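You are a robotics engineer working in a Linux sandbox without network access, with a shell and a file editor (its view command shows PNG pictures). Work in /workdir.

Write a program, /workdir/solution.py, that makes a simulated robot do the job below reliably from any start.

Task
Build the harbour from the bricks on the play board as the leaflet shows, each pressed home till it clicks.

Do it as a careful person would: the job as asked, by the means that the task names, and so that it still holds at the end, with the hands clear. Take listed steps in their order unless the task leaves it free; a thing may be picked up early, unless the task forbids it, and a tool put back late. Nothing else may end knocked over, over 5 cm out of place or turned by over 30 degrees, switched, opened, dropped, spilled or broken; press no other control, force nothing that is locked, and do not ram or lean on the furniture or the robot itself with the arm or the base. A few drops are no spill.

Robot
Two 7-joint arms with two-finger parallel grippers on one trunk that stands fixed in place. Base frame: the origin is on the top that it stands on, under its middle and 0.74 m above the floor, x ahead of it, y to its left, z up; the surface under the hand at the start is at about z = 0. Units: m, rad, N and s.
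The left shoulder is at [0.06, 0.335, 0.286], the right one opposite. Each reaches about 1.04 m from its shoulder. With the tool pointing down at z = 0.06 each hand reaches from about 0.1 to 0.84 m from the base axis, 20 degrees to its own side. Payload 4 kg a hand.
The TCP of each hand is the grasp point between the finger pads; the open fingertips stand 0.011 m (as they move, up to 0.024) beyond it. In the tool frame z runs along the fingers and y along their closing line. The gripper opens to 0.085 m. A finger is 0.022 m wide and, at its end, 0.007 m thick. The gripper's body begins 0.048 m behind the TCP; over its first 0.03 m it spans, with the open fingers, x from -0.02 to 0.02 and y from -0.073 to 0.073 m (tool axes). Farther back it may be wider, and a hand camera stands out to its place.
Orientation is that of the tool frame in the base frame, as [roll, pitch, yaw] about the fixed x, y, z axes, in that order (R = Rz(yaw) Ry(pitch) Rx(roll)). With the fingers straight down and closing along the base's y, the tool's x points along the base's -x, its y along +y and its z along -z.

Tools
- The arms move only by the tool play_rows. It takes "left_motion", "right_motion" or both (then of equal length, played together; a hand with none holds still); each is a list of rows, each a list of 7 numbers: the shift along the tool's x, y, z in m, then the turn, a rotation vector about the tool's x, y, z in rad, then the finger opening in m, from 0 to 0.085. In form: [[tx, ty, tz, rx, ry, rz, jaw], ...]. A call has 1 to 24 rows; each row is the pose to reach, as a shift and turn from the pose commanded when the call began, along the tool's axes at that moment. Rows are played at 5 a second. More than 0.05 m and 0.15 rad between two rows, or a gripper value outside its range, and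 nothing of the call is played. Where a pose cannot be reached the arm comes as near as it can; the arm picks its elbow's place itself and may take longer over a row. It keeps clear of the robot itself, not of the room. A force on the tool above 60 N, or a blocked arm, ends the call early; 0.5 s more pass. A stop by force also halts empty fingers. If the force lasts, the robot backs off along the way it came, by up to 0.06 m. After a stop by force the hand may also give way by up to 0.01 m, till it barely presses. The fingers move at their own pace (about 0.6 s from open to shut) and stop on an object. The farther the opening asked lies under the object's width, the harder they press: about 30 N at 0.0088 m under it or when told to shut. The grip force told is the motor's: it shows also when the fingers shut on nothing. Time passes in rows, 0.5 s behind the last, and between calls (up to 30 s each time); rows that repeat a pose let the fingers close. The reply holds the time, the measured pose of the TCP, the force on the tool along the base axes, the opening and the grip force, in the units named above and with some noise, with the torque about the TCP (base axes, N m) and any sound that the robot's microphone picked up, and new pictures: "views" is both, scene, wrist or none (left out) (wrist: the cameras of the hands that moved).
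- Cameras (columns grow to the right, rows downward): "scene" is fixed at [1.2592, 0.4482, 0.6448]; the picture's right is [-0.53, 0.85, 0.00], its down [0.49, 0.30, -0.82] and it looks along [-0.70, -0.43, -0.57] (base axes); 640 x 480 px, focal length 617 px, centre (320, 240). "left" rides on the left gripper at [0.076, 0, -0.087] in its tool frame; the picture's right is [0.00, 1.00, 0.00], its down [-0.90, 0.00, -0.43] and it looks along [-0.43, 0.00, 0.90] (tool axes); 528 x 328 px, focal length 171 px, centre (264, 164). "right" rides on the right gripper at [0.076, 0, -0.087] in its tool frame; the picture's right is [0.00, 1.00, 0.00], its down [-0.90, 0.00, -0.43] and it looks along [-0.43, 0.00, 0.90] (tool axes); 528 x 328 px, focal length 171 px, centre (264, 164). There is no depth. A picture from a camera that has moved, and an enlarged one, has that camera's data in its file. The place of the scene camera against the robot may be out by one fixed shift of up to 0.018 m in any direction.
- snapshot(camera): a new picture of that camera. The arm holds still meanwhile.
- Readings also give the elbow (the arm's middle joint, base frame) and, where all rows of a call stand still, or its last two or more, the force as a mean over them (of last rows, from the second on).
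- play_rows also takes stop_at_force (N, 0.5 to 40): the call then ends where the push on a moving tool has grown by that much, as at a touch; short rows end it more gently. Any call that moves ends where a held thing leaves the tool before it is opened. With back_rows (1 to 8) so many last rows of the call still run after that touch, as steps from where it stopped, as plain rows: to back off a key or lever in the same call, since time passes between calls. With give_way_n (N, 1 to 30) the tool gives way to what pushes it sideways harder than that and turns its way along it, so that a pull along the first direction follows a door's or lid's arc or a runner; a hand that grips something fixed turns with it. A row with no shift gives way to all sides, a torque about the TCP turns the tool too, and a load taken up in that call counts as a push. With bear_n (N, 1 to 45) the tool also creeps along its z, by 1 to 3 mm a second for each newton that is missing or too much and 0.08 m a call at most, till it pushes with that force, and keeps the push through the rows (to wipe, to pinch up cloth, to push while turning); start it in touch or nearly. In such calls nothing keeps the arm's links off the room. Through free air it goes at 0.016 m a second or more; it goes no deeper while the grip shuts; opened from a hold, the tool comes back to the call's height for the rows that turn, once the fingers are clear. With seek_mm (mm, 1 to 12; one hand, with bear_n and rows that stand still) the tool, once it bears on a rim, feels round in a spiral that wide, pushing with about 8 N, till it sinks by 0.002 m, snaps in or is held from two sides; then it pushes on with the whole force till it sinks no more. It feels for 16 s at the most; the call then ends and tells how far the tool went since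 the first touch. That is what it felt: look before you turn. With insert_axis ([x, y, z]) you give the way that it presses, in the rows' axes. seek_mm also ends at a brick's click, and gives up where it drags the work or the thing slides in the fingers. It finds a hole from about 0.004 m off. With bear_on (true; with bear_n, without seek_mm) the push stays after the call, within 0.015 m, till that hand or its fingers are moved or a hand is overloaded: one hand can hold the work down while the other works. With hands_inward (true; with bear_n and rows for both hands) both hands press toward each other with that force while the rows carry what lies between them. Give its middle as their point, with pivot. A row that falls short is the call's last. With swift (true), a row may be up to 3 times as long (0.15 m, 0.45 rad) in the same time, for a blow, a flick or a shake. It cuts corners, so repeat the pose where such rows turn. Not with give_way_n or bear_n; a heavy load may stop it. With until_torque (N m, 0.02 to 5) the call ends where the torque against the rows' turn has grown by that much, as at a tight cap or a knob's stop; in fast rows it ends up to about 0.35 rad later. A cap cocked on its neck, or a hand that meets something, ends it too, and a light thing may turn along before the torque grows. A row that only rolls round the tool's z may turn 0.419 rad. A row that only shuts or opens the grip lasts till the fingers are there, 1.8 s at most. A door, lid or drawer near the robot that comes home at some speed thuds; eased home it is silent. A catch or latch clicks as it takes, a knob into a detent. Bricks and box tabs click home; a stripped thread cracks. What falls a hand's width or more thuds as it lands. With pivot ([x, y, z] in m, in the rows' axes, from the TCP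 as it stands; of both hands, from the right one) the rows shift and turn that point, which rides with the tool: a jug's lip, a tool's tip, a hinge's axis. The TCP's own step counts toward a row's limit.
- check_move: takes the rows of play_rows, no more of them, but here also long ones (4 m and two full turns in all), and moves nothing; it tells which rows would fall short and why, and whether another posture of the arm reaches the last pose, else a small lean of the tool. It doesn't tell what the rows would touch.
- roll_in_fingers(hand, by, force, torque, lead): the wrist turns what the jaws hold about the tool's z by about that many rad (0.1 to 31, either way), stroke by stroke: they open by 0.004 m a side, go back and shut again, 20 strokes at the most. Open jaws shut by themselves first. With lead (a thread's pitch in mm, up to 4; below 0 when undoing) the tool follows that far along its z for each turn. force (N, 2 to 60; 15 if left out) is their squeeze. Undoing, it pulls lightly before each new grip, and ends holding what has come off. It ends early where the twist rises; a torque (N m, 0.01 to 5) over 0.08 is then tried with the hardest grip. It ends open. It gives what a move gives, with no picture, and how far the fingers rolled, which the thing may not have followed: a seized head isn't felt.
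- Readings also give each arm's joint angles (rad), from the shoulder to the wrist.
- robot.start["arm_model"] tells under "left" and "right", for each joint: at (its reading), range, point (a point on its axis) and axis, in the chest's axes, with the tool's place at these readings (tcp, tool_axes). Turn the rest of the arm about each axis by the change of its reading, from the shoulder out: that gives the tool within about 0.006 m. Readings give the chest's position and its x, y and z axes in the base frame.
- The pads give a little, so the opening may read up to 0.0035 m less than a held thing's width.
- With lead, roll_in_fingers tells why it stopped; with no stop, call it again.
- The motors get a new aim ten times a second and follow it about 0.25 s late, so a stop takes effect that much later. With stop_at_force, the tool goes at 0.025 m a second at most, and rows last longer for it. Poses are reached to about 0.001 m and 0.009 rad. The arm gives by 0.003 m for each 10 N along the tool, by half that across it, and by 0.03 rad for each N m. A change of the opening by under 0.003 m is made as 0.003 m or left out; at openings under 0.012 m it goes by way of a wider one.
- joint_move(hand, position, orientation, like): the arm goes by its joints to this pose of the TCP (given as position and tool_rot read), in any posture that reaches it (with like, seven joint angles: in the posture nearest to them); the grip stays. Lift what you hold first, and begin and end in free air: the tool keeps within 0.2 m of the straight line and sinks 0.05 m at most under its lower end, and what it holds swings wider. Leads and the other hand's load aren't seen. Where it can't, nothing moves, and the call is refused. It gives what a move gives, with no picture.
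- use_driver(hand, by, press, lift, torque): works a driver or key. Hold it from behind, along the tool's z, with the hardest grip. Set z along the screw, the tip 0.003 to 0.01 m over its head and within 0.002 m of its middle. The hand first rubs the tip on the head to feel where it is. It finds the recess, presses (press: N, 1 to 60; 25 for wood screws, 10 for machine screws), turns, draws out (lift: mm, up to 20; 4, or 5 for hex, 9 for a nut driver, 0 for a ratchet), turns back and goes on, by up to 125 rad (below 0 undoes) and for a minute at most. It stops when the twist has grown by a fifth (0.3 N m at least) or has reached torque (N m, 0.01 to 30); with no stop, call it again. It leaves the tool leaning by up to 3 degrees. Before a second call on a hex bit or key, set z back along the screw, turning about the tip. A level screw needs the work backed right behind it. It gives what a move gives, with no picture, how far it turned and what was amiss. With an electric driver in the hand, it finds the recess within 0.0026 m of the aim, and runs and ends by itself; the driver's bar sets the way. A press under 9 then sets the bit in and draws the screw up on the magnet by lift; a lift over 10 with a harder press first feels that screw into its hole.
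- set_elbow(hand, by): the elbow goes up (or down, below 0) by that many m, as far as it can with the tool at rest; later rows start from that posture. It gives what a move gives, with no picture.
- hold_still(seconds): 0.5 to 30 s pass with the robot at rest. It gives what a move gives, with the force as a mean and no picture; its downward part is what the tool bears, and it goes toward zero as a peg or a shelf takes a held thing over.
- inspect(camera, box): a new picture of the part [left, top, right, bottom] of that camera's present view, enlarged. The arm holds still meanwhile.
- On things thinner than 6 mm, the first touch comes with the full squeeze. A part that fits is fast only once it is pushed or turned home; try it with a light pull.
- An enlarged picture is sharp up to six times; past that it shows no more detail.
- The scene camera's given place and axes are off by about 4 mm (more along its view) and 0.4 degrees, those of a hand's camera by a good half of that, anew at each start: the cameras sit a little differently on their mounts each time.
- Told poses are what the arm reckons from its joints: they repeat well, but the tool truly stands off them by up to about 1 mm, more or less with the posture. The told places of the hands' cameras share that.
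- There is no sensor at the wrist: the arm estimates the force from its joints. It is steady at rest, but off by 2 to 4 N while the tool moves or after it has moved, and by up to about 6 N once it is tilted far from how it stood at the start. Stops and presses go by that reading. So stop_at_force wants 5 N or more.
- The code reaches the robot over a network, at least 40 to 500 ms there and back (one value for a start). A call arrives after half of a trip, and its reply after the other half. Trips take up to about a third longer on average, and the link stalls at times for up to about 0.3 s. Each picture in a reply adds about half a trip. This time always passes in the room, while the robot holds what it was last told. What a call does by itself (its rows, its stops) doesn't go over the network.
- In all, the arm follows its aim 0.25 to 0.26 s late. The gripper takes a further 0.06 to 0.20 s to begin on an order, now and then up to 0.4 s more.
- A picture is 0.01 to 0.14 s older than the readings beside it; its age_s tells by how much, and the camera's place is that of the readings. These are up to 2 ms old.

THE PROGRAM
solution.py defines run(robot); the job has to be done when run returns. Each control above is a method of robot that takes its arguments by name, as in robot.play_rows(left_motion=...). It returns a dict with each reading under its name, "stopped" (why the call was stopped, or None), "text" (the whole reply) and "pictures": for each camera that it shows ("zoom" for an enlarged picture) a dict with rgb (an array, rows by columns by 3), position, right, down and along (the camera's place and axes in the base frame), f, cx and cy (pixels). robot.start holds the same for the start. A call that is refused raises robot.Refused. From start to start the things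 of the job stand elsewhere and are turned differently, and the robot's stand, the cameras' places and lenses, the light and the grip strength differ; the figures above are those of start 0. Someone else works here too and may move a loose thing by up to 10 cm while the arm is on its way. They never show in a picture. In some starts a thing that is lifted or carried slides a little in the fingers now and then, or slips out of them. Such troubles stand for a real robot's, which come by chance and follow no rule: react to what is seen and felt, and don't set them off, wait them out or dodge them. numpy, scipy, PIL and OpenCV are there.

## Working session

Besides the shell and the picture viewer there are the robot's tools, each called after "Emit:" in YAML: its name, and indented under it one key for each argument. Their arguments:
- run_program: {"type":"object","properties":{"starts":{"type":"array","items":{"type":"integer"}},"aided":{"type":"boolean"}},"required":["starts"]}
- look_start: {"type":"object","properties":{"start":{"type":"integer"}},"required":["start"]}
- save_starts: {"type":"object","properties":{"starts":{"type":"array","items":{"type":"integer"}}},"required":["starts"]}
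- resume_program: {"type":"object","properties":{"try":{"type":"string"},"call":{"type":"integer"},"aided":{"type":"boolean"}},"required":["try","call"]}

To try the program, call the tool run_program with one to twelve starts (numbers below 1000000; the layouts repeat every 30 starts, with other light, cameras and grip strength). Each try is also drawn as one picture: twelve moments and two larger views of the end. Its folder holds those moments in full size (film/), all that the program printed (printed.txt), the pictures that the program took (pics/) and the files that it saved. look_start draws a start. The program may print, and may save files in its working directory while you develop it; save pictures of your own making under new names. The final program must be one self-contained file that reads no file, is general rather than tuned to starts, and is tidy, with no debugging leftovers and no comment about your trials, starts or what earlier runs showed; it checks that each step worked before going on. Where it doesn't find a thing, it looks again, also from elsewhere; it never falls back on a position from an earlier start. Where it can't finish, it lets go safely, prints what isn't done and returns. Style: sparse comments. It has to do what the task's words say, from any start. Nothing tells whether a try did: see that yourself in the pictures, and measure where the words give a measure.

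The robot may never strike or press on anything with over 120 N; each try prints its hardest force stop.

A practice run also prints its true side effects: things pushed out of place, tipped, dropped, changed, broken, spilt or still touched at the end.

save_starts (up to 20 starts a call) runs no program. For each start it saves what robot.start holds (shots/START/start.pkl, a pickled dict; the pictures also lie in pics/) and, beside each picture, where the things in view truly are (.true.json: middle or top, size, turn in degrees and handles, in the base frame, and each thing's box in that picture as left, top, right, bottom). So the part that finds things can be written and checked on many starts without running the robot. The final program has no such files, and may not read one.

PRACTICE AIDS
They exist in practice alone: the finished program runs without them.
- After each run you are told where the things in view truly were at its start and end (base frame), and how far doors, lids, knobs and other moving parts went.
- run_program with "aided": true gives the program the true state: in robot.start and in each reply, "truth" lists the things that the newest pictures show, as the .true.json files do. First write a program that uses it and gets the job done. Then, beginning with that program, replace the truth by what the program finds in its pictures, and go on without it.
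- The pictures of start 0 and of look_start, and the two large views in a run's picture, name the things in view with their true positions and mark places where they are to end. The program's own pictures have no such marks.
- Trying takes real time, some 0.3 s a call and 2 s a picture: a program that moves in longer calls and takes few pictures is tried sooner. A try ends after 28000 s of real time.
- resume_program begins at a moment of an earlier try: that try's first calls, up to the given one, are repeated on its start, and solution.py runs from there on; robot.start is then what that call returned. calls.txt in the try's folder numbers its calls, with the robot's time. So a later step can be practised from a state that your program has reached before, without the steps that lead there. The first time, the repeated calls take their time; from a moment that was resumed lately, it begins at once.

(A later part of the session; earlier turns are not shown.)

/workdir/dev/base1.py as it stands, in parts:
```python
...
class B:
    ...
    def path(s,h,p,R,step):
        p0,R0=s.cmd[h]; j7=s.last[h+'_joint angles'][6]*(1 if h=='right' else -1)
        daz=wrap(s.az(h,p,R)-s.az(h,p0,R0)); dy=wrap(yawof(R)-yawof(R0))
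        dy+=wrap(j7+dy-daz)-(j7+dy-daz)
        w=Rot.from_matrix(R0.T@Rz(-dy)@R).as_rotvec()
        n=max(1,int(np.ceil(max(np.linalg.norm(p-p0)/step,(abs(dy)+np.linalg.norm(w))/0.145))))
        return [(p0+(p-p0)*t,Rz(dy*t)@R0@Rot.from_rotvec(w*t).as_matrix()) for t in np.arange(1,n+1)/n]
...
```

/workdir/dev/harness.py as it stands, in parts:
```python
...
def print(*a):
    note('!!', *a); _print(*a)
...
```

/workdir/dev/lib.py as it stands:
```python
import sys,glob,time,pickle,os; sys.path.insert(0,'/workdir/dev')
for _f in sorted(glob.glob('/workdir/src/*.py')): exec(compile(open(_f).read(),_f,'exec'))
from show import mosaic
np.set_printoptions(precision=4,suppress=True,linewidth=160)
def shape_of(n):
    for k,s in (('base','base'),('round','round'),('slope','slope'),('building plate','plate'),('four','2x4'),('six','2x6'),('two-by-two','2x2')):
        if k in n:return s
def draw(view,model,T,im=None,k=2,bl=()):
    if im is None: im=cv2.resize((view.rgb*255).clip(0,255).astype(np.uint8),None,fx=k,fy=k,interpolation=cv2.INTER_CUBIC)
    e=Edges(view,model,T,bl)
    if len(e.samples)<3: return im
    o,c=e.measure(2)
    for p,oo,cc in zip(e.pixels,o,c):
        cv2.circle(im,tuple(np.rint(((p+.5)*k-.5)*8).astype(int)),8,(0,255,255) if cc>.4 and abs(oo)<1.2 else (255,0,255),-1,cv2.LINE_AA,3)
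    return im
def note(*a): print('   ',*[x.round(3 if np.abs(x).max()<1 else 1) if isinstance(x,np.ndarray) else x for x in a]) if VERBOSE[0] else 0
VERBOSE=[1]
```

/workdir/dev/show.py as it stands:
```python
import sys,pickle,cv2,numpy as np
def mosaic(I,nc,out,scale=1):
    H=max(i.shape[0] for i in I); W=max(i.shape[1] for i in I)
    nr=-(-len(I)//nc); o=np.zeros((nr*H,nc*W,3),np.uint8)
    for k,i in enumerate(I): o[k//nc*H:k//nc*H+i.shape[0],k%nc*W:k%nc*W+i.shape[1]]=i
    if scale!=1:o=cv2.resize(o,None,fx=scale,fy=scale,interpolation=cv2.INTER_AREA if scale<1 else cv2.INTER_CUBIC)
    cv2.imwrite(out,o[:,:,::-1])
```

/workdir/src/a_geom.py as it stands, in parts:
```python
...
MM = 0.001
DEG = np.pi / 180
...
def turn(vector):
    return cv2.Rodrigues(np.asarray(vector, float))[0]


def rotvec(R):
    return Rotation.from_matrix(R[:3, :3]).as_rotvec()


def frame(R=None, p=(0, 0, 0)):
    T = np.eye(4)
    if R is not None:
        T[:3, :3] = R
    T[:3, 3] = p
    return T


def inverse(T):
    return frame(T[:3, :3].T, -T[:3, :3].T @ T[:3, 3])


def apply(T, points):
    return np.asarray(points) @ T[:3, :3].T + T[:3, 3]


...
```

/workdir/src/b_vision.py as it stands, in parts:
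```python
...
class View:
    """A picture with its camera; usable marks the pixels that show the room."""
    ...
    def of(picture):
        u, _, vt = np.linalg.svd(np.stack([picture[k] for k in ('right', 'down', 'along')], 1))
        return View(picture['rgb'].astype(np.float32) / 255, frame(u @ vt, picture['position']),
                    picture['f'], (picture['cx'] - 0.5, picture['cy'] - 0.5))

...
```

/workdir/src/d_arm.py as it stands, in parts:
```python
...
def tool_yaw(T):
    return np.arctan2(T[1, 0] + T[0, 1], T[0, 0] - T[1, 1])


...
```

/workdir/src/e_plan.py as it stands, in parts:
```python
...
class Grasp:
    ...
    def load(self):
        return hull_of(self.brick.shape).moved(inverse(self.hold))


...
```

Emit:
run_program:
  starts: [0,12,26]
  aided: true

```text
start 0: the program ran to its end; ended at 45 s after 33 calls; force stops 0; side effects: none; picture: runs/010_start0/film.png
truly, at the start (base frame, m): blue base plate middle [0.537, 0.02, 0.014], turned -23.0 degrees; grey two-by-four brick middle [0.485, 0.316, 0.021], turned -70.0 degrees; grey two-by-four brick middle [0.543, -0.272, 0.021], turned 89.0 degrees; grey two-by-four brick middle [0.578, 0.395, 0.019], turned -64.0 degrees; red two-by-four brick middle [0.627, 0.19, 0.021], turned -171.0 degrees; yellow two-by-four brick middle [0.474, -0.167, 0.021], turned 94.0 degrees; white round brick middle [0.704, 0.374, 0.021], turned -91.0 degrees; red two-by-four brick middle [0.448, -0.264, 0.021], turned 177.0 degrees; red round brick middle [0.66, -0.228, 0.021], turned 166.0 degrees; green two-by-two sloped brick middle [0.645, -0.15, 0.021], turned 135.0 degrees; green two-by-two sloped brick middle [0.689, -0.295, 0.021], turned 167.0 degrees;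 black two-by-two sloped brick middle [0.562, -0.157, 0.021], turned -137.0 degrees; black two-by-two sloped brick middle [0.607, 0.286, 0.021], turned 23.0 degrees; white round brick middle [0.612, -0.223, 0.021], turned 92.0 degrees; yellow two-by-two brick middle [0.545, 0.228, 0.021], turned -86.0 degrees; red two-by-two building plate middle [0.72, -0.393, 0.01], turned -72.0 degrees
truly, at the end (base frame, m): blue base plate middle [0.537, 0.02, 0.014], turned -23.0 degrees; grey two-by-four brick middle [0.485, 0.316, 0.021], turned -70.0 degrees; grey two-by-four brick middle [0.543, -0.272, 0.021], turned 89.0 degrees; grey two-by-four brick middle [0.578, 0.395, 0.019], turned -64.0 degrees; red two-by-four brick middle [0.627, 0.19, 0.021], turned -171.0 degrees; yellow two-by-four brick middle [0.474, -0.167, 0.021], turned 94.0 degrees; white round brick middle [0.704, 0.374, 0.021], turned -91.0 degrees; red two-by-four brick middle [0.448, -0.264, 0.021], turned 177.0 degrees; red round brick middle [0.66, -0.228, 0.021], turned 166.0 degrees; green two-by-two sloped brick middle [0.645, -0.15, 0.021], turned 135.0 degrees; green two-by-two sloped brick middle [0.689, -0.295, 0.021], turned 167.0 degrees; black two-by-two sloped brick middle [0.562, -0.157, 0.021], turned -137.0 degrees; black two-by-two sloped brick middle [0.607, 0.286, 0.021], turned 23.0 degrees; white round brick middle [0.612, -0.223, 0.021], turned 92.0 degrees; yellow two-by-two brick middle [0.545, 0.228, 0.021], turned -86.0 degrees; red two-by-two building plate middle [0.72, -0.393, 0.01], turned -72.0 degrees
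   builder.build()
    ~~~~~~~~~~~~~^^
  File "solution.py", line 1833, in build
    self.survey()
    ~~~~~~~~~~~^^
  File "solution.py", line 1480, in survey
    self.scan(self.overlook(self.board.point(-0.01, side), 0.36), self.board.point(0, side), 0.2)
    ~~~~~~~~~^^^^^^^^^^^^^^^^^^^^^^^^^^^^^^^^^^^^^^^^^^^^^^^^^^^^^^^^^^^^^^^^^^^^^^^^^^^^^^^^^^^^
  File "solution.py", line 1431, in scan
    self.study(self.look(hand, seen[-1], 0.07))
    ~~~~~~~~~~^^^^^^^^^^^^^^^^^^^^^^^^^^^^^^^^^
  File "solution.py", line 1404, in study
    doubtful += [brick] * (brick.support > 0.45)
                ~~~~~~~~^~~~~~~~~~~~~~~~~~~~~~~~
TypeError: can't multiply sequence by non-int of type 'numpy.bool'

[33 34] real 68 cpu 11

start 12: the program ran to its end; ended at 119 s after 94 calls; force stops 0; side effects: none; picture: runs/010_start12/film.png
truly, at the start (base frame, m): blue base plate middle [0.571, -0.064, 0.014], turned 15.0 degrees; grey two-by-four brick middle [0.696, 0.397, 0.018], turned -29.0 degrees; grey two-by-four brick middle [0.481, -0.399, 0.016], turned 0.0 degrees; grey two-by-four brick middle [0.673, 0.309, 0.021], turned 90.0 degrees; red two-by-four brick middle [0.57, 0.393, 0.019], turned -102.0 degrees; yellow two-by-four brick middle [0.481, -0.24, 0.021], turned -87.0 degrees; white round brick middle [0.495, 0.378, 0.021], turned 116.0 degrees; red two-by-four brick middle [0.477, -0.315, 0.021], turned -28.0 degrees; red round brick middle [0.709, -0.265, 0.021], turned -134.0 degrees; green two-by-two sloped brick middle [0.717, -0.157, 0.021], turned -132.0 degrees; green two-by-two sloped brick middle [0.547, -0.347, 0.021], turned 90.0 degrees; black two-by-two sloped brick middle [0.637, -0.221, 0.021], turned 135.0 degrees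; black two-by-two sloped brick middle [0.562, 0.156, 0.021], turned 0.0 degrees; white round brick middle [0.624, -0.284, 0.021], turned -71.0 degrees; yellow two-by-two brick middle [0.589, 0.228, 0.021], turned 44.0 degrees; red two-by-two building plate middle [0.563, -0.281, 0.014], turned -80.0 degrees
truly, at the end (base frame, m): blue base plate middle [0.574, -0.066, 0.014], turned 15.0 degrees; grey two-by-four brick middle [0.503, -0.036, 0.031], turned 14.0 degrees; grey two-by-four brick middle [0.481, -0.4, 0.016], turned 0.0 degrees; grey two-by-four brick middle [0.491, 0.054, 0.021], turned 150.0 degrees; red two-by-four brick middle [0.57, 0.393, 0.019], turned -102.0 degrees; yellow two-by-four brick middle [0.481, -0.24, 0.021], turned -87.0 degrees; red two-by-four brick middle [0.477, -0.315, 0.021], turned -28.0 degrees; red round brick middle [0.709, -0.265, 0.021], turned -134.0 degrees; green two-by-two sloped brick middle [0.717, -0.157, 0.021], turned -132.0 degrees; green two-by-two sloped brick middle [0.547, -0.347, 0.021], turned 90.0 degrees; black two-by-two sloped brick middle [0.637, -0.221, 0.021], turned 135.0 degrees; black two-by-two sloped brick middle [0.562, 0.156, 0.021], turned 0.0 degrees; white round brick middle [0.624, -0.284, 0.021], turned -71.0 degrees; yellow two-by-two brick middle [0.589, 0.228, 0.021], turned 44.0 degrees; red two-by-two building plate middle [0.563, -0.281, 0.014], turned -80.0 degrees; orange two-by-six brick middle [0.499, 0.267, 0.021], turned -89.0 degrees
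the plate is not where it was; trying again
the grey 2x4 does not go onto its seat; trying again
robot))
         ~~~~^^^^^^^^^^^^^^^^^^
  File "solution.py", line 1854, in run
    builder.build()
    ~~~~~~~~~~~~~^^
  File "solution.py", line 1841, in build
    self.advance(self.seats[done])
    ~~~~~~~~~~~~^^^^^^^^^^^^^^^^^^
  File "solution.py", line 1809, in advance
    if self.take(best) and not self.place(seat):
       ~~~~~~~~~^^^^^^
  File "solution.py", line 1588, in take
    self.study(self.look(hand, brick.centre, 0.07))
    ~~~~~~~~~~^^^^^^^^^^^^^^^^^^^^^^^^^^^^^^^^^^^^^
  File "solution.py", line 1404, in study
    doubtful += [brick] * (brick.support > 0.45)
                ~~~~~~~~^~~~~~~~~~~~~~~~~~~~~~~~
TypeError: can't multiply sequence by non-int of type 'numpy.bool'

[94 119] real 258 cpu 13

start 26: the program ran to its end; ended at 177 s after 123 calls; force stops 0; side effects: none; picture: runs/010_start26/film.png
truly, at the start (base frame, m): blue base plate middle [0.607, 0.002, 0.014], turned -34.0 degrees; grey two-by-four brick middle [0.609, 0.307, 0.021], turned -91.0 degrees; grey two-by-four brick middle [0.717, -0.185, 0.021], turned 83.0 degrees; grey two-by-four brick middle [0.675, 0.344, 0.021], turned -119.0 degrees; red two-by-four brick middle [0.507, 0.359, 0.021], turned 119.0 degrees; yellow two-by-four brick middle [0.449, -0.229, 0.021], turned -155.0 degrees; white round brick middle [0.53, 0.28, 0.021], turned -156.0 degrees; red two-by-four brick middle [0.436, -0.363, 0.021], turned 29.0 degrees; red round brick middle [0.667, -0.226, 0.021], turned 175.0 degrees; green two-by-two sloped brick middle [0.659, -0.16, 0.021], turned 40.0 degrees; green two-by-two sloped brick middle [0.517, -0.398, 0.018],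 turned 112.0 degrees; black two-by-two sloped brick middle [0.54, -0.264, 0.021], turned 47.0 degrees; black two-by-two sloped brick middle [0.587, 0.171, 0.021], turned 129.0 degrees; white round brick middle [0.601, -0.27, 0.021], turned 150.0 degrees; yellow two-by-two brick middle [0.601, 0.393, 0.019], turned 26.0 degrees; red two-by-two building plate middle [0.725, -0.328, 0.013], turned -63.0 degrees
truly, at the end (base frame, m): blue base plate middle [0.611, -0.002, 0.014], turned -33.0 degrees; grey two-by-four brick middle [0.51, -0.107, 0.021], turned -30.0 degrees; grey two-by-four brick middle [0.638, -0.077, 0.027], turned -33.0 degrees; grey two-by-four brick middle [0.584, -0.042, 0.027], turned 147.0 degrees; red two-by-four brick middle [0.507, 0.359, 0.021], turned 119.0 degrees; yellow two-by-four brick middle [0.449, -0.229, 0.021], turned -155.0 degrees; white round brick middle [0.53, 0.28, 0.021], turned -156.0 degrees; red two-by-four brick middle [0.436, -0.363, 0.021], turned 29.0 degrees; red round brick middle [0.667, -0.226, 0.021], turned 175.0 degrees; green two-by-two sloped brick middle [0.659, -0.16, 0.021], turned 40.0 degrees; green two-by-two sloped brick middle [0.517, -0.398, 0.018], turned 111.0 degrees; black two-by-two sloped brick middle [0.54, -0.264, 0.021], turned 47.0 degrees; black two-by-two sloped brick middle [0.587, 0.171, 0.021], turned 129.0 degrees; white round brick middle [0.601, -0.27, 0.021], turned 150.0 degrees; yellow two-by-two brick middle [0.601, 0.393, 0.019], turned 26.0 degrees; red two-by-two building plate middle [0.725, -0.328, 0.013], turned -63.0 degrees
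the grey 2x4 is not on its seat; trying again
the plate is not where it was; trying again
robot))
         ~~~~^^^^^^^^^^^^^^^^^^
  File "solution.py", line 1854, in run
    builder.build()
    ~~~~~~~~~~~~~^^
  File "solution.py", line 1841, in build
    self.advance(self.seats[done])
    ~~~~~~~~~~~~^^^^^^^^^^^^^^^^^^
  File "solution.py", line 1809, in advance
    if self.take(best) and not self.place(seat):
       ~~~~~~~~~^^^^^^
  File "solution.py", line 1588, in take
    self.study(self.look(hand, brick.centre, 0.07))
    ~~~~~~~~~~^^^^^^^^^^^^^^^^^^^^^^^^^^^^^^^^^^^^^
  File "solution.py", line 1404, in study
    doubtful += [brick] * (brick.support > 0.45)
                ~~~~~~~~^~~~~~~~~~~~~~~~~~~~~~~~
TypeError: can't multiply sequence by non-int of type 'numpy.bool'

[123 177] real 754 cpu 416
```

```bash
cd /workdir; wc -l src/*.py; ls runs/010_start12 | head; cut -c1-230 runs/010_start12/log.txt | head -120
```

```text
  338 src/a_geom.py
  265 src/b_vision.py
  279 src/c_find.py
  140 src/d_arm.py
  287 src/e_plan.py
  552 src/f_job.py
 1861 total
calls.pkl
calls.txt
film
film.png
log.txt
pics
printed.txt
solution.py
[1 0] calibrated left 0.93 [ 1.2 -1.8  1.5] [ 0.879  0.022 -0.977]
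[2 0] calibrated right 0.93 [1.8 0.1 0.8] [-0.456 -0.018  0.576]
[12 18] plate 0.73 4.8 [ 0.927  0.25  -0.757]
[15 20] found ['red plate [ 0.563 -0.28   0.012] t0 s0.83', 'green slope [ 0.546 -0.347  0.017] t1 s0.82']
[16 20] found ['red 2x4 [ 0.477 -0.314  0.019] t0 s0.82', 'yellow 2x4 [ 0.481 -0.239  0.019] t0 s0.88']
[17 20] found ['black slope [ 0.637 -0.221  0.019] t0 s0.83', 'white round [ 0.623 -0.283  0.019] t0 s0.84']
[18 20] found ['red round [ 0.708 -0.265  0.019] t0 s0.82', 'green slope [ 0.716 -0.157  0.019] t0 s0.70']
[19 20] found ['black round [ 0.604 -0.398  0.012] t23 s0.60']
[20 20] found ['grey 2x4 [ 0.48  -0.398  0.012] t19 s0.78']
[21 20] found ['green round [ 0.682 -0.385  0.013] t28 s0.66']
[25 30] found ['yellow 2x2 [0.591 0.228 0.019] t0 s0.85', 'white slope [0.601 0.303 0.019] t0 s0.85', 'black slope [0.564 0.156 0.023] t3 s0.77']
[26 30] found ['orange 2x6 [0.501 0.267 0.019] t0 s0.90']
[27 30] found ['grey 2x4 [0.676 0.309 0.018] t4 s0.79', 'white 2x2 [0.683 0.207 0.019] t0 s0.93']
[28 30] found ['red 2x4 [0.572 0.393 0.015] t13 s0.90']
[29 30] found ['white round [0.497 0.378 0.019] t0 s0.84']
[30 30] found ['grey 2x4 [0.698 0.397 0.016] t13 s0.87']
[30 30] site [0. 0. 0.] 29.9
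[30 30] === seat 0 grey 2x4
[30 30] plan left grey 2x4 [0.698 0.397 0.016] cost 1.3 lean 13 hold 0 [ 0.   0.  31.3]
[34 42] close grey 2x4 0.88 1.0 [ 0.438  0.085 -0.102] t13
[35 44] at grasp [-2.4  2.   0.3] [ 2.8  0.9 -0.3]
[36 46] gripped 31.6 31.5 [2.5 0.9 1.5]
[38 48] held 0.87 [-0.288  0.056 -0.098] [ 0.2   -0.635  0.264]
[41 53] plate 0.9 0.96 [2.4 0.2 0.9]
[41 53] held 0.9 [-0.168  0.062  0.377] [ 0.197  0.016 -0.009]
[43 56] plate 0.89 0.85 [-0.115  0.007  0.025]
[43 56] held 0.91 [ 0.065 -0.047 -0.182] [-0.116  0.132 -0.05 ]
[44 57] poised [-2.3 -1.6] [-0.077 -0.147 -0.12 ]
[45 58] poised [-0.228 -0.013] [-0.079  0.198  0.165]
[46 60] push [ 1.4 -0.8 -3. ] [-2.1  1.7 10.7] False
[47 61] push [ 2.2 -1.4 -3. ] [-2.   1.8 15.6] False
[48 62] push [ 2.2 -1.7 -3.1] [-1.4  3.1 17.5] False
[49 63] push [ 2.1 -2.2 -3.3] [-4.   1.7 23.6] False
[50 64] push [ 2.3 -2.4 -3.4] [-5.8  3.6 31.1] False
[51 65] push [ 2.4 -2.5 -3.4] [-5.2  2.5 31.8] False
[52 66] push [ 2.4 -2.5 -3.5] [-3.8  2.8 33.6] False
[53 67] push [ 2.4 -2.5 -3.5] [-5.6  4.  36.9] False
[55 69] plate 0.26 0.69 [ 0.671 -0.464  0.106]
[55 69] held 0.91 [ 0.186 -0.077  0.527] [-0.4 -1.  -0.1]
[55 69] !! the plate is not where it was; trying again
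[57 72] plan left grey 2x4 [0.676 0.309 0.018] cost 1.4 lean 4 hold 0 [ 0.   0.  31.3]
[61 77] close grey 2x4 0.89 1.0 [-0.024 -0.295  0.   ] t0
[62 80] at grasp [-1.5  1.8  0.3] [1.7 1.3 1.7]
[63 82] gripped 31.6 31.5 [1.7 1.4 1.7]
[65 83] held 0.91 [-0.482  0.023 -0.107] [ 0.033 -0.374  0.249]
[68 87] plate 0.83 0.96 [ 1.6 -2.1 -0.1]
[68 87] held 0.89 [-0.074  0.006  0.148] [ 0.026  0.034 -0.039]
[69 90] stopped left stopped in row 7 (left hand): the force on the tool changed by as much as was asked; the commanded pose now lies on the row's line, as far along as the tool got [0.4 1.6 1.8]
[73 93] plate 0.87 0.84 [ 0.354 -0.214  0.073]
[73 93] held 0.87 [ 0.015  0.02  -0.005] [ 0.052 -0.085 -0.018]
[74 95] stopped left stopped in row 6 (left hand): the force on the tool changed by as much as was asked; the commanded pose now lies on the row's line, as far along as the tool got [1.  2.1 2.6]
[78 98] plate 0.86 0.94 [-0.013 -0.202 -0.023]
[78 98] held 0.9 [ 0.003 -0.031  0.117] [-0.034 -0.196 -0.064]
[79 100] stopped left stopped in row 5 (left hand): the force on the tool changed by as much as was asked; the commanded pose now lies on the row's line, as far along as the tool got [0.8 0.3 2.5]
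[83 103] plate 0.86 0.88 [ 0.377 -0.32   0.141]
[83 103] held 0.9 [0.017 0.026 0.014] [ 0.053 -0.058  0.034]
[84 106] stopped left stopped in row 5 (left hand): the force on the tool changed by as much as was asked; the commanded pose now lies on the row's line, as far along as the tool got [0.2 1.3 1.3]
[85 107] !! the grey 2x4 does not go onto its seat; trying again
[89 113] set down grey 2x4 [0.491 0.054 0.019] [-1.2  0.8  2.7]
[92 117] plan left grey 2x4 [0.491 0.054 0.019] cost 1.2 lean 0 hold 0 [ 0.   0.  31.3]
Traceback (most recent call last):
  File "solution.py", line 1891, in run
    try: _run(_Recorder(robot))
         ~~~~^^^^^^^^^^^^^^^^^^
  File "solution.py", line 1854, in run
    builder.build()
    ~~~~~~~~~~~~~^^
  File "solution.py", line 1841, in build
    self.advance(self.seats[done])
    ~~~~~~~~~~~~^^^^^^^^^^^^^^^^^^
  File "solution.py", line 1809, in advance
    if self.take(best) and not self.place(seat):
       ~~~~~~~~~^^^^^^
  File "solution.py", line 1588, in take
    self.study(self.look(hand, brick.centre, 0.07))
    ~~~~~~~~~~^^^^^^^^^^^^^^^^^^^^^^^^^^^^^^^^^^^^^
  File "solution.py", line 1404, in study
    doubtful += [brick] * (brick.support > 0.45)
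                ~~~~~~~~^~~~~~~~~~~~~~~~~~~~~~~~
TypeError: can't multiply sequence by non-int of type 'numpy.bool'

[94 119] real 258 cpu 13
```

```bash
cd /workdir && export OMP_NUM_THREADS=1; cat > dev/track.py <<'EOF'
from lib import *
st,C=pickle.load(open(sys.argv[1]+'/calls.pkl','rb')); a,b=map(int,sys.argv[2:4])
def pose(r,h): return frame(Rotation.from_euler('xyz',r[h+'_tool_rot']).as_matrix(),r[h+'_position'])
cmd={h:pose(st,h) for h in ('left','right')}; mount={h:inverse(cmd[h])@View.of(st['pictures'][h]).pose for h in cmd}; h='left'
for i,(n,k,r) in enumerate(C,1):
    if n=='play_rows':
        h='left' if 'left_motion' in k else 'right'; rows=k[h+'_motion']; row=np.array(rows[-1]); P=pose(r,h); old=cmd[h]
        cmd[h]=cmd[h]@frame(turn(row[3:6]),row[:3])
        if r['stopped']:
            pts=np.array([old[:3,3]]+[apply(old,x[:3]) for x in rows]); fine=np.vstack([np.linspace(p,q,30) for p,q in zip(pts,pts[1:])]); cmd[h][:3,3]=fine[np.linalg.norm(fine-P[:3,3],axis=1).argmin()]
        if a<=i<=b: print(i,h[0],len(rows),'move',((cmd[h]-old)[:3,3]/MM).round(1),'err',((P-cmd[h])[:3,3]/MM).round(1),(rotvec(P@inverse(cmd[h]))/DEG).round(1),'F',r[h+'_contact_force'],'STOP' if r['stopped'] else '',{x:k[x] for x in k if 'motion' not in x} or '',np.round(r[h+'_joint angles'],2))
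    elif a<=i<=b and k.get('camera')==h:
        p=list(r['pictures'].values())[0]; p={**p,'rgb':np.zeros((2,2,3))}; P=View.of(p).pose@inverse(mount[h]); print(i,'   pic err',((P-cmd[h])[:3,3]/MM).round(1))
EOF
python3 dev/track.py runs/010_start12 30 80 | cut -c1-200
```

```text
30    pic err [2.2 2.2 0.6]
31 l 9 move [ 148.6  208.2 -241.1] err [ 1.1 -0.3  0.7] [-0.1  0.   0.1] F [0.4, 1.7, 0.4]   [-0.35  1.03 -0.3   0.84  0.04  1.34  0.69]
32    pic err [3.5 0.2 0.5]
33 l 2 move [ -0.7  -7.9 -43.5] err [ 0.8 -0.5  0.4] [-0.1  0.2 -0. ] F [1.2, 2.0, 1.0]   [-0.34  1.08 -0.3   0.89  0.04  1.25  0.69]
34    pic err [ 3.5 -0.1  0.4]
35 l 9 move [ -0.1  -9.  -38.9] err [ 0.3 -0.7  0.3] [-0.1 -0.1 -0.1] F [2.8, 0.9, -0.3]  {'stop_at_force': 9} [-0.34  1.11 -0.3   0.95  0.04  1.15  0.69]
36 l 1 move [0. 0. 0.] err [ 0.4 -0.6  0.5] [-0.2 -0.2 -0.1] F [2.5, 0.9, 1.5]   [-0.34  1.11 -0.3   0.95  0.04  1.15  0.69]
37 l 3 move [ 0.1  3.4 34.6] err [-0.  -0.  -0.2] [-0.2 -0.2  0.1] F [0.1, 1.0, -0.8]   [-0.34  1.07 -0.3   0.92  0.04  1.22  0.69]
38    pic err [ 2.5  0.3 -0.3]
39 l 20 move [-201.8 -439.    11. ] err [0.1 0.1 0.5] [ 0.3 -0.2 -0.1] F [1.2, 1.5, 0.9]   [ 0.75  0.82  0.08  1.37 -0.06  0.95 -0.9 ]
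40    pic err [1.8 1.7 0.5]
41    pic err [2.  2.  0.6]
42 l 8 move [  2.5  -1.2 -27. ] err [0.6 0.1 0.1] [-0.1  0.1 -0. ] F [1.0, 1.3, 0.0]  {'stop_at_force': 8} [ 0.74  0.87  0.08  1.37 -0.07  0.91 -0.9 ]
43    pic err [2.6 1.6 0.1]
44 l 1 move [-0.5  0.5 -1.8] err [ 0.3 -0.  -0.1] [-0.1  0.2  0.1] F [0.7, 0.7, 0.3]   [ 0.74  0.87  0.08  1.37 -0.07  0.9  -0.9 ]
45 l 1 move [2.3 1.6 0.3] err [ 0.  -0.   0.3] [-0.2 -0.  -0. ] F [0.7, 1.2, 1.1]   [ 0.74  0.87  0.08  1.37 -0.06  0.9  -0.89]
46 l 6 move [ -0.   0. -10.] err [ 1.4 -0.9  7.3] [-0.4  0.3 -0.1] F [-1.4, 2.9, 11.8]   [ 0.73  0.87  0.08  1.37 -0.07  0.9  -0.89]
47 l 2 move [-0.1  0.1 -2.7] err [ 2.3 -1.5 10. ] [-0.4 -0.  -0. ] F [-1.3, 3.0, 16.7]   [ 0.74  0.87  0.08  1.37 -0.07  0.9  -0.89]
48 l 2 move [-0.1  0.1 -2.7] err [ 2.4 -1.9 12.6] [-0.5 -0.5 -0. ] F [-0.7, 4.3, 18.6]   [ 0.74  0.87  0.08  1.38 -0.06  0.88 -0.89]
49 l 2 move [-0.1  0.2 -2.7] err [ 2.4 -2.6 15.1] [-0.4 -0.5 -0. ] F [-3.3, 2.9, 24.7]   [ 0.74  0.87  0.08  1.37 -0.06  0.89 -0.9 ]
50 l 2 move [-0.3  0.2 -2.7] err [ 3.  -3.  17.7] [-0.5 -0.5 -0. ] F [-5.1, 4.8, 32.2]   [ 0.74  0.87  0.08  1.37 -0.06  0.89 -0.9 ]
51 l 2 move [-0.6  0.4 -2.1] err [ 3.7 -3.5 19.7] [-0.6 -0.5 -0. ] F [-4.5, 3.7, 32.9]   [ 0.74  0.87  0.08  1.38 -0.06  0.88 -0.9 ]
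52 l 1 move [-0.5  0.3 -1.9] err [ 4.2 -3.8 21.5] [-0.6 -0.6  0.1] F [-3.1, 4.0, 34.7]   [ 0.74  0.87  0.08  1.38 -0.06  0.88 -0.9 ]
53 l 1 move [-0.3  0.3 -1.3] err [ 4.6 -4.  22.8] [-0.6 -0.7  0.1] F [-4.9, 5.2, 38.0]   [ 0.74  0.87  0.08  1.38 -0.06  0.88 -0.9 ]
54 l 6 move [ 4.7 -4.1 22.5] err [ 0.7 -0.3  0.7] [-0.2 -0.1 -0. ] F [-0.7, 1.5, 4.9]   [ 0.74  0.88  0.08  1.36 -0.07  0.9  -0.9 ]
55    pic err [2.8 1.4 0.7]
56 l 1 move [0. 0. 0.] err [ 0.4 -0.1 -0.1] [-0.2 -0.1 -0. ] F [1.2, 1.5, -0.1]   [ 0.74  0.88  0.08  1.36 -0.07  0.9  -0.9 ]
57 l 5 move [ 0.1 -0.1 50. ] err [-0.  -0.   0.8] [-0.3 -0.1 -0. ] F [0.1, 0.4, -1.6]   [ 0.74  0.81  0.09  1.32 -0.06  1.01 -0.9 ]
58 l 16 move [167.4 345.   25.3] err [-0.3  0.1 -0.5] [ 0.   0.1 -0.1] F [1.1, -0.5, -1.3]   [-0.17  0.85 -0.4   1.22  0.34  1.06  1.32]
59    pic err [ 1.8 -0.2  0.5]
60 l 2 move [  5.7  -1.9 -45.3] err [ 0.1 -0.4 -0.3] [ 0.1 -0.   0.2] F [0.6, 0.7, 1.3]   [-0.13  0.96 -0.38  1.13  0.35  1.11  1.32]
61    pic err [ 2.1 -1.4  0.1]
62 l 9 move [ -0.5   0.8 -39.6] err [ 0.4  0.2 -0.1] [ 0.2  0.1 -0.1] F [1.7, 1.3, 1.7]  {'stop_at_force': 9} [-0.13  1.02 -0.37  1.15  0.36  1.04  1.32]
63 l 1 move [0. 0. 0.] err [0.5 0.2 0.2] [ 0.2 -0.  -0.1] F [1.7, 1.4, 1.7]   [-0.13  1.02 -0.37  1.15  0.36  1.04  1.32]
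64 l 3 move [ 0.   0.1 35. ] err [0.6 0.1 0.1] [0.2 0.1 0.1] F [0.5, 0.1, -1.1]   [-0.14  0.97 -0.38  1.12  0.35  1.11  1.33]
65    pic err [ 2.4 -0.6 -0.3]
66 l 16 move [-177.5 -340.6    9. ] err [ 0.5 -0.4  0.3] [ 0.2  0.1 -0. ] F [0.5, 1.0, 0.1]   [ 0.76  0.82  0.12  1.36 -0.1   0.97 -0.87]
67    pic err [ 1.9  1.2 -0.2]
68    pic err [ 2.   1.5 -0.1]
69 l 9 move [ 2.3 -4.  -9.9] err [ 0.6 -0.6 -0. ] [-0.2  0.2 -0.1] F [0.4, 1.6, 1.8] STOP {'stop_at_force': 8} [ 0.75  0.84  0.11  1.35 -0.1   0.95 -0.87]
70 l 4 move [-0.1 -0.1 30. ] err [ 0.4 -0.3  0.4] [-0.2 -0.3 -0.1] F [-0.2, 1.8, -0.5]   [ 0.76  0.8   0.12  1.33 -0.09  1.01 -0.88]
71 l 2 move [  1.6   1.9 -21.9] err [ 0.9 -0.7  0.2] [ 0.  -0.1 -0. ] F [-0.3, 1.0, 0.0]   [ 0.75  0.83  0.12  1.33 -0.1   0.98 -0.88]
72    pic err [ 2.7  1.3 -0.4]
73    pic err [ 2.6  1.4 -0.4]
74 l 8 move [-1.8 -2.  -8.3] err [ 0.1 -0.7  0. ] [ 0.2  0.3 -0. ] F [1.0, 2.1, 2.6] STOP {'stop_at_force': 8} [ 0.76  0.85  0.11  1.34 -0.1   0.96 -0.88]
75 l 4 move [-0.1  0.1 30. ] err [0.6 0.2 0.7] [ 0.1 -0.  -0. ] F [2.0, 1.1, -1.5]   [ 0.76  0.8   0.12  1.32 -0.09  1.02 -0.88]
76 l 2 move [  2.2   1.2 -22. ] err [0.  0.5 0.5] [0.  0.1 0. ] F [1.0, 0.7, -0.6]   [ 0.75  0.83  0.12  1.34 -0.1   0.97 -0.88]
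77    pic err [1.8 2.  0.2]
78    pic err [1.9 2.  0.4]
79 l 8 move [-1.4 -2.1 -7.8] err [ 0.6 -0.4 -0. ] [ 0.1 -0.2 -0.1] F [0.8, 0.3, 2.5] STOP {'stop_at_force': 8} [ 0.76  0.84  0.12  1.35 -0.09  0.95 -0.89]
80 l 4 move [ 0.1  0.  30. ] err [ 0.1 -0.1  0.6] [ 0.1 -0.2 -0.1] F [-0.5, 1.1, -1.6]   [ 0.77  0.8   0.12  1.33 -0.09  1.01 -0.89]
```

```bash
cd /workdir && cut -c1-170 runs/010_start26/log.txt | sed -n 17,125p | grep -v "held 0.[89]"; python3 - <<'EOF'
import pickle
st,C=pickle.load(open('/workdir/runs/010_start12/calls.pkl','rb'))
for n,k,r in C:
    if n=='snapshot': print(r.keys(), r['text'][:300]); break
print(st['pictures']['left'].keys(), {k:v for k,v in st['pictures']['left'].items() if k!='rgb'}, st['left_position'], st['left_tool_rot'])
print(C[0][2]['pictures'])
EOF
```

```text
[32 32] found ['orange 2x6 [0.69  0.173 0.019] t0 s0.86']
[33 32] found ['red 2x4 [0.508 0.359 0.019] t0 s0.85']
[34 32] found ['grey 2x4 [0.676 0.343 0.019] t0 s0.86']
[34 32] site [0. 0. 0.] 32.5
[34 32] === seat 0 grey 2x4
[34 32] plan right grey 2x4 [ 0.717 -0.186  0.019] cost 1.3 lean 0 hold 0 [ 0.   0.  31.3]
[39 44] close grey 2x4 0.89 1.0 [-0.186 -0.465  0.   ] t0
[40 47] at grasp [ 0.811 -0.614  0.564] [ 2.   0.9 -0.3]
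[41 48] gripped 31.7 31.5 [ 2.1  1.1 -0.3]
[47 55] plate 0.87 0.92 [ 0.688  0.042 -0.016]
[49 58] plate 0.87 0.77 [-0.015 -0.144 -0.035]
[50 59] poised [ 0.593 -0.244] [ 0.174  0.087 -0.292]
[51 60] poised [-0.2  1.2] [-0.343  0.024  0.223]
[52 61] poised [ 0.493 -0.044] [ 0.287 -0.2   -0.294]
[53 63] push [ 0.4 -0.2 -3. ] [-2.9 -1.3 10.5] False
[54 64] push [ 0.6  0.  -3.1] [-3.8 -1.5 13.5] False
[55 65] push [ 1.2  0.1 -3.2] [-4.5 -2.  17.3] False
[56 66] push [ 1.1  0.1 -3.4] [-3.8 -2.5 20.2] False
[57 66] push [ 1.1  0.3 -6.4] [-3.5 -2.6 21.6] True
[61 71] seated 0.86 0.89 [-0.023 -0.055  0.215] [-0.142 -0.177  0.031]
[61 71] === seat 1 grey 2x4
[61 71] plan left grey 2x4 [0.676 0.343 0.019] cost 1.2 lean 0 hold 0 [ 0.   0.  31.3]
[66 79] close grey 2x4 0.88 1.0 [-0.008  0.126  0.   ] t0
[67 82] at grasp [-1.1 -1.6  1.5] [-1. -1.  1.]
[68 83] gripped 31.7 31.5 [-0.9 -1.   1.1]
[73 89] plate 0.86 1.16 [-1.6  0.8 -0.1]
[75 92] plate 0.87 0.99 [-0.168  0.148 -0.244]
[76 93] poised [-1.3  1.6] [ 0.109 -0.031  0.056]
[77 93] poised [-0.29  -0.086] [0.108 0.083 0.172]
[78 95] push [ 1.6 -0.8 -3.1] [-2.2  1.7 10.8] False
[79 96] push [ 1.8 -0.9 -3.1] [-3.   2.7 14. ] False
[80 97] push [ 1.7 -0.9 -3.3] [-2.5  3.1 17.6] False
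[81 98] push [ 1.8 -0.9 -3.4] [-3.6  3.7 20.5] False
[82 99] push [ 1.4 -1.1 -6.1] [-2.4  1.8 21.8] False
[83 100] push [ 1.4 -1.1 -6.1] [-3.7  2.8 25.3] False
[84 101] push [ 1.5 -1.2 -6.5] [-5.6  3.7 28.6] True
[88 106] seated 0.14 0.29 [0.3 1.2 1. ] [-0.029  0.388  0.323]
[88 106] !! the grey 2x4 is not on its seat; trying again
[89 108] plan left grey 2x4 [0.609 0.306 0.019] cost 1.4 lean 0 hold 0 [ 0.   0.  31.3]
[93 111] close grey 2x4 0.89 1.0 [-0.274  0.3    0.   ] t0
[94 114] at grasp [-0.992  0.03   0.464] [-1.8 -0.1  1.9]
[95 115] gripped 31.7 31.5 [-1.9  0.1  2.1]
[100 120] plate 0.23 1.09 [-2.4  1.3  0.4]
[100 120] !! the plate is not where it was; trying again
[104 126] set down grey 2x4 [ 0.509 -0.107  0.019] [-1.1 -1.   1.3]
[107 130] plan left grey 2x4 [ 0.509 -0.107  0.019] cost 1.2 lean 0 hold 0 [ 0.   0.  31.3]
[109 131] found ['grey 2x4 [ 0.581 -0.056  0.026] t81 s0.51']
[111 133] close grey 2x4 0.87 1.0 [ 0.158 -0.08   0.   ] t0
[112 135] at grasp [-1.3 -0.8 -0.2] [-0.2  0.5  0.5]
[113 137] gripped 31.7 31.5 [-0.4  0.9  0.5]
[119 173] set down grey 2x4 [ 0.509 -0.107  0.019] [-0.9 -0.7  1.1]
[121 175] plan left grey 2x4 [ 0.509 -0.107  0.019] cost 10.0 lean 0 hold 0 [ 0.   0.  29.1]
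Traceback (most recent call last):
  File "solution.py", line 1891, in run
    try: _run(_Recorder(robot))
         ~~~~^^^^^^^^^^^^^^^^^^
  File "solution.py", line 1854, in run
    builder.build()
    ~~~~~~~~~~~~~^^
  File "solution.py", line 1841, in build
    self.advance(self.seats[done])
    ~~~~~~~~~~~~^^^^^^^^^^^^^^^^^^
  File "solution.py", line 1809, in advance
    if self.take(best) and not self.place(seat):
       ~~~~~~~~~^^^^^^
  File "solution.py", line 1588, in take
    self.study(self.look(hand, brick.centre, 0.07))
    ~~~~~~~~~~^^^^^^^^^^^^^^^^^^^^^^^^^^^^^^^^^^^^^
  File "solution.py", line 1404, in study
    doubtful += [brick] * (brick.support > 0.45)
                ~~~~~~~~^~~~~~~~~~~~~~~~~~~~~~~~
TypeError: can't multiply sequence by non-int of type 'numpy.bool'

[123 177] real 754 cpu 416
dict_keys(['stopped', 'text', 'taken', 'truth', 'pictures']) taken
dict_keys(['position', 'right', 'down', 'along', 'f', 'cx', 'cy', 'age_s', 'rgb']) {'position': array([0.3565, 0.1603, 0.4302]), 'right': array([2.9e-03, 1.0e+00, 8.0e-04]), 'down': array([ 0.9024, -0.0029,  0.431 ]), 'along': array([ 4.310e-01, -5.000e-04, -9.024e-01]), 'f': 171.2, 'cx': 264.0, 'cy': 164.0, 'age_s': 0.041} [0.431, 0.1595, 0.343] [3.141, 0.0, 3.14]
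{'zoom': {'position': array([0.3565, 0.1603, 0.4303]), 'right': array([3.1e-03, 1.0e+00, 3.0e-04]), 'down': array([ 0.9022, -0.0029,  0.4312]), 'along': array([ 0.4312, -0.001 , -0.9023]), 'f': 565.0, 'cx': 273.9, 'cy': 60.1, 'age_s': 0.017, 'rgb': None}}
```

```bash
cd /workdir && export OMP_NUM_THREADS=1; cat > dev/q.py <<'EOF'
from lib import *
def pose(r,h): return frame(Rotation.from_euler('xyz',r[h+'_tool_rot']).as_matrix(),r[h+'_position'])
a=np.arcsin(76/176.3)
for run in ('010_start12','010_start26'):
  st,C=pickle.load(open(f'runs/{run}/calls.pkl','rb'))
  for h in ('left','right'):
    P=pose(st,h); S=[(P,View.of(st['pictures'][h]).pose)]; fresh=False
    for n,k,r in C:
        if n=='play_rows': P=pose(r,h); fresh=h+'_motion' in k
        elif k.get('camera')==h and fresh:
            p=list(r['pictures'].values())[0]; S.append((P,View.of({**p,'rgb':np.zeros((2,2,3))}).pose)); fresh=False
    print(run,h)
    M0=frame(np.array([[0,1,0],[-.9023,0,-.4311],[-.4311,0,.9023]]).T,(.076,0,-.087))
    for P,c in S[:12]:
        N=P@M0; d=(c-N)[:3,3]; w=rotvec(c[:3,:3]@N[:3,:3].T)
        print('  yaw',round(tool_yaw(P)/DEG),'base',(d/MM).round(1),(w/MM).round(1),'tool',(d@P[:3,:3]/MM).round(1),(w@P[:3,:3]/MM).round(1))
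EOF
python3 dev/q.py
```

```text
010_start12 left
  yaw 180 base [1.5 0.7 0.2] [ 0.2  0.1 -1.3] tool [-1.5  0.7 -0.2] [-0.2  0.1  1.3]
  yaw -15 base [0.7 0.8 0.4] [ 0.2 -1.5 -3.3] tool [ 0.4 -0.9 -0.4] [0.6 1.4 3.3]
  yaw -14 base [1.1 0.9 0.1] [ 1.  -1.8 -2.6] tool [ 0.8 -1.1 -0.1] [1.4 1.5 2.6]
  yaw -29 base [ 0.8  0.5 -0.1] [ 0.2  0.5 -1.2] tool [ 0.5 -0.9  0. ] [-0.2 -0.8  1. ]
  yaw -29 base [0.9 0.6 0.2] [ 0.8 -1.4 -0.3] tool [ 0.5 -0.9 -0.4] [1.3 0.8 0.6]
  yaw -29 base [0.9 0.3 0.1] [ 1.1  0.5 -2.2] tool [ 0.7 -0.7 -0.1] [ 0.5 -1.4  2. ]
  yaw 14 base [0.6 0.5 0. ] [-1.   0.7 -2.5] tool [ 0.7 -0.3 -0. ] [-0.9 -0.9  2.5]
  yaw 14 base [0.8 0.4 0.2] [ 0.9 -0.2 -0.7] tool [ 0.8 -0.2 -0.2] [0.8 0.5 0.7]
  yaw 14 base [0.9 0.6 0.3] [ 0.4 -0.6 -1.3] tool [ 1.  -0.4 -0.3] [0.2 0.7 1.3]
  yaw -91 base [1.5 1.3 1.2] [-1.2  0.1 -0.1] tool [-1.3 -1.6 -1.1] [-0.1  1.2  0. ]
  yaw -90 base [1.1 0.5 0.6] [ 0.4 -2.  -0.7] tool [-0.5 -1.1 -0.5] [ 2.  -0.4  0.7]
  yaw -90 base [ 0.9  0.9 -0. ] [-1.1 -0.6 -2.3] tool [-0.9 -0.9  0. ] [0.6 1.1 2.3]
010_start12 right
  yaw -180 base [ 0.5 -0.2  0.7] [ 0.9  0.6 -1.2] tool [-0.5 -0.2 -0.7] [-0.9  0.6  1.2]
  yaw 12 base [-0.  -0.7  0.4] [ 1.9 -2.  -1.6] tool [-0.2  0.7 -0.4] [1.4 2.4 1.6]
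  yaw 14 base [-0.2 -0.2  0.4] [ 1.5 -1.2 -3.5] tool [-0.2  0.1 -0.4] [1.2 1.6 3.5]
010_start26 left
  yaw -180 base [ 1.2 -0.4  0.3] [-0.1  1.5 -1.7] tool [-1.2 -0.4 -0.3] [0.1 1.5 1.7]
  yaw -16 base [ 0.5 -0.2  0.4] [-0.8  0.2 -2.3] tool [ 0.5  0.1 -0.4] [-0.9  0.   2.3]
  yaw -14 base [ 0.6 -0.4  0.2] [-0.5  0.1 -1.4] tool [ 0.6  0.3 -0.2] [-0.5  0.   1.4]
  yaw 61 base [ 0.5 -0.8  0.5] [ 0.7 -1.  -1.3] tool [-0.5  0.9 -0.5] [-0.6  1.1  1.3]
  yaw 61 base [ 0.7 -0.7  0.2] [ 0.8  0.3 -1.9] tool [-0.3  1.  -0.2] [0.7 0.6 1.9]
  yaw 61 base [ 0.7 -0.7  0.1] [ 0.3 -0.3 -1.6] tool [-0.3  1.  -0.1] [-0.1  0.5  1.6]
  yaw -34 base [ 0.4 -0.2  0.2] [-1.1  0.3 -1. ] tool [ 0.4 -0.1 -0.2] [-1.1  0.4  1. ]
  yaw -34 base [ 0.6 -0.5  0.1] [-0.7  0.3 -0.8] tool [ 0.8  0.  -0.1] [-0.7  0.1  0.8]
  yaw -33 base [ 0.8 -0.4  0.5] [-0.5  0.4 -0.8] tool [ 0.9 -0.1 -0.5] [-0.6 -0.1  0.8]
  yaw -91 base [1.1 0.2 0.3] [-0.6 -0.2 -0.5] tool [-0.2 -1.1 -0.4] [0.2 0.6 0.5]
  yaw -92 base [0.7 0.1 0.6] [-0.7 -0.4 -1.8] tool [-0.1 -0.6 -0.6] [0.4 0.7 1.8]
  yaw -92 base [ 1.  -0.1  0.4] [-1.1  1.4 -1.7] tool [ 0.1 -1.  -0.4] [-1.3  1.2  1.7]
010_start26 right
  yaw 180 base [ 0.  -0.3  0.6] [-0.3  1.   0.3] tool [-0.  -0.3 -0.6] [ 0.3  1.  -0.3]
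  yaw 12 base [-0.4 -0.5  0.8] [ 1.5 -0.8 -1.4] tool [-0.5  0.4 -0.8] [1.3 1.  1.4]
  yaw 14 base [-0.1 -0.3  0.6] [ 1.1 -0.4 -0.5] tool [-0.2  0.3 -0.6] [1.  0.7 0.5]
  yaw 83 base [ 0.1 -0.6  1.1] [ 0.8  1.1 -0.6] tool [-0.5  0.1 -1.2] [1.2 0.6 0.6]
  yaw 83 base [ 0.2 -0.6  1.3] [ 0.4 -0.9 -1.2] tool [-0.6  0.2 -1.3] [-0.8  0.4  1.2]
  yaw 83 base [ 0.2 -0.4  0.8] [ 0.4  0.1 -1. ] tool [-0.4  0.2 -0.8] [0.1 0.4 1. ]
  yaw -34 base [-0.2  0.2  0.9] [ 0.2 -0.9 -0.4] tool [-0.2 -0.1 -0.9] [0.6 0.6 0.4]
  yaw -34 base [-0.1 -0.1  0.6] [ 0.3 -0.4 -1. ] tool [-0.   0.2 -0.6] [0.5 0.2 1. ]
  yaw -34 base [-0.3 -0.   0.7] [-0.5 -0.8 -0.6] tool [-0.2  0.2 -0.7] [0.  0.9 0.6]
```

```bash
cd /workdir && export OMP_NUM_THREADS=1; ls runs/010_start26/pics | grep png | tr '\n' ' '; python3 dev/track.py runs/010_start26 75 88 | cut -c1-160; cat > dev/pm.py <<'EOF'
import sys,glob,cv2,numpy as np; sys.path.insert(0,'/workdir/dev')
from show import mosaic
I=[]
for n in sys.argv[2:]:
    run=sys.argv[1]
    if ':' in n: run,n=n.split(':'); run='runs/'+run
    for f in sorted(glob.glob(f'{run}/pics/{int(n):03d}_*.png')):
        im=cv2.resize(cv2.imread(f)[:,:,::-1],(528,328)).copy(); cv2.putText(im,f.split('/')[-1][:-4],(3,14),0,.5,(255,0,255),1); I.append(im)
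mosaic(I,min(3,len(I)),'/workdir/v/a.png')
EOF
python3 dev/pm.py runs/010_start26 73 75 88 61 100 109
```

```text
000_left.png 000_right.png 000_scene.png 001_zoom.png 002_zoom.png 009_left.png 013_right.png 014_right.png 015_zoom.png 017_zoom.png 018_zoom.png 019_zoom.png 020_zoom.png 021_zoom.png 022_zoom.png 023_zoom.png 024_zoom.png 026_zoom.png 027_zoom.png 028_zoom.png 029_zoom.png 033_zoom.png 034_zoom.png 035_zoom.png 036_zoom.png 037_zoom.png 038_zoom.png 039_zoom.png 044_zoom.png 046_zoom.png 051_zoom.png 055_right.png 056_zoom.png 058_zoom.png 072_zoom.png 076_zoom.png 078_zoom.png 084_zoom.png 086_left.png 087_zoom.png 090_zoom.png 105_zoom.png 109_zoom.png 111_zoom.png 116_zoom.png 118_left.png 119_zoom.png 121_zoom.png 130_zoom.png 132_zoom.png 137_zoom.png 140_zoom.png 146_zoom.png 75    pic err [ 1.1 -1.9 -0.4]
76 l 1 move [ 1.9 -1.2 -2.2] err [-0.2 -0.3 -0.2] [ 0.2  0.  -0.3] F [-0.2, 0.6, 0.6]   [ 0.5   1.04 -0.28  1.03  0.26  1.1  -0.17]
77 l 1 move [ 1.3 -1.6 -0.2] err [-0.5 -0.4 -0.1] [ 0.2 -0.1 -0.4] F [-1.4, 0.4, -1.0]   [ 0.5   1.04 -0.28  1.02  0.26  1.1  -0.17]
78 l 6 move [ -0.  -0. -10.] err [ 1.1 -1.2  6.8] [ 0.1 -0.2 -0.3] F [-3.6, 2.1, 9.8]   [ 0.5   1.05 -0.27  1.02  0.26  1.1  -0.17]
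79 l 2 move [-0.1  0.1 -2.7] err [ 1.4 -1.3  9.5] [ 0.1 -0.2 -0.3] F [-4.4, 3.1, 13.0]   [ 0.5   1.05 -0.27  1.02  0.26  1.1  -0.17]
80 l 2 move [-0.2  0.2 -2.7] err [ 1.5 -1.5 12. ] [-0.  -0.3 -0.3] F [-3.9, 3.5, 16.6]   [ 0.5   1.04 -0.27  1.02  0.26  1.09 -0.17]
81 l 2 move [-0.2  0.2 -2.7] err [ 1.8 -1.8 14.6] [-0.  -0.3 -0.3] F [-5.0, 4.1, 19.5]   [ 0.5   1.04 -0.27  1.02  0.26  1.09 -0.17]
82 l 2 move [-0.3  0.3 -2.7] err [ 1.8 -2.3 14.6] [ 0.  -0.5 -0.3] F [-3.8, 2.2, 20.8]   [ 0.5   1.05 -0.27  1.03  0.26  1.08 -0.17]
83 l 2 move [-0.1  0.1 -2.7] err [ 1.9 -2.4 17.3] [-0.  -0.6 -0.3] F [-5.1, 3.2, 24.3]   [ 0.5   1.05 -0.27  1.03  0.26  1.08 -0.17]
84 l 2 move [-0.3  0.2 -2.7] err [ 2.4 -2.7 19.6] [-0.1 -0.6 -0.3] F [-7.0, 4.1, 27.6]   [ 0.5   1.05 -0.27  1.03  0.26  1.08 -0.17]
85 l 6 move [ 3.  -2.4 19.7] err [ 0.4 -0.7 -0. ] [ 0.  -0.3 -0.4] F [-0.1, -0.5, 1.5]   [ 0.5   1.05 -0.27  1.02  0.26  1.09 -0.17]
86 l 1 move [0. 0. 0.] err [-0.  -0.3 -0.4] [ 0.  -0.1 -0.1] F [-0.7, -0.9, -0.4]   [ 0.5   1.05 -0.27  1.02  0.26  1.09 -0.17]
87 l 4 move [ 0.1  0.  45. ] err [-0.3 -0.3 -0.5] [ 0.  -0.1 -0.1] F [-1.1, 0.3, 0.0]   [ 0.5   1.   -0.28  0.98  0.24  1.18 -0.16]
88    pic err [ 1.  -1.8 -0.2]
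```

View /workdir/v/a.png

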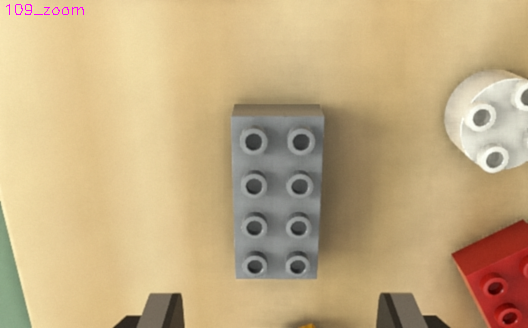

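```bash
cd /workdir && export OMP_NUM_THREADS=1; cat > dev/rec.py <<'EOF'
import glob,pickle,cv2
def load(run):
    if not run.startswith('runs/'): run='runs/'+run
    st,C=pickle.load(open(run+'/calls.pkl','rb'))
    F=sorted((f for f in glob.glob(run+'/pics/*.png') if not f.split('/')[-1].startswith('000_')),key=lambda f:int(f.split('/')[-1].split('_')[0]))
    M={}
    for i,(n,k,r) in enumerate(C,1):
        P=r.get('pictures') or {}
        mine,F=F[:len(P)],F[len(P):]
        for name in P: M[i,name]=next(f for f in mine if f.endswith(name+'.png'))
    return st,C,M
def rgb(f): return cv2.imread(f)[:,:,::-1].copy()
class End(Exception): pass
class Fake:
    class Refused(Exception): pass
    def __init__(s,run,upto=10**9): s.start,s.C,s.M=load(run); s.i=0; s.upto=upto
    def __getattr__(s,name):
        def call(**k):
            if s.i>=min(s.upto,len(s.C)): raise End('end')
            n,kk,r=s.C[s.i]
            if n!=name or set(x for x in kk if 'motion' in x)!=set(x for x in k if 'motion' in x): raise End(f'diverged at {s.i+1}: {name} vs {n}')
            s.i+=1
            if 'refused' in r: raise s.Refused(r['refused'])
            r=dict(r)
            if r.get('pictures'): r['pictures']={c:{**p,'rgb':rgb(s.M[s.i,c])} for c,p in r['pictures'].items()}
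            return r
        return call
EOF
cat > dev/pm.py <<'EOF'
import sys; sys.path.insert(0,'/workdir/dev')
from rec import *
from show import mosaic
I=[]; L={}
for n in sys.argv[1:]:
    if not n.isdigit(): run=n; M=load(run)[2]; continue
    for (i,c),f in M.items():
        if i==int(n): im=cv2.resize(rgb(f),(528,328)); cv2.putText(im,f'{run} {n}',(3,14),0,.5,(255,0,255),1); I.append(im)
mosaic(I,min(3,len(I)),'/workdir/v/a.png')
EOF
python3 dev/pm.py 010_start26 73 75 88 61 100 109
```

```text
(no output)
```

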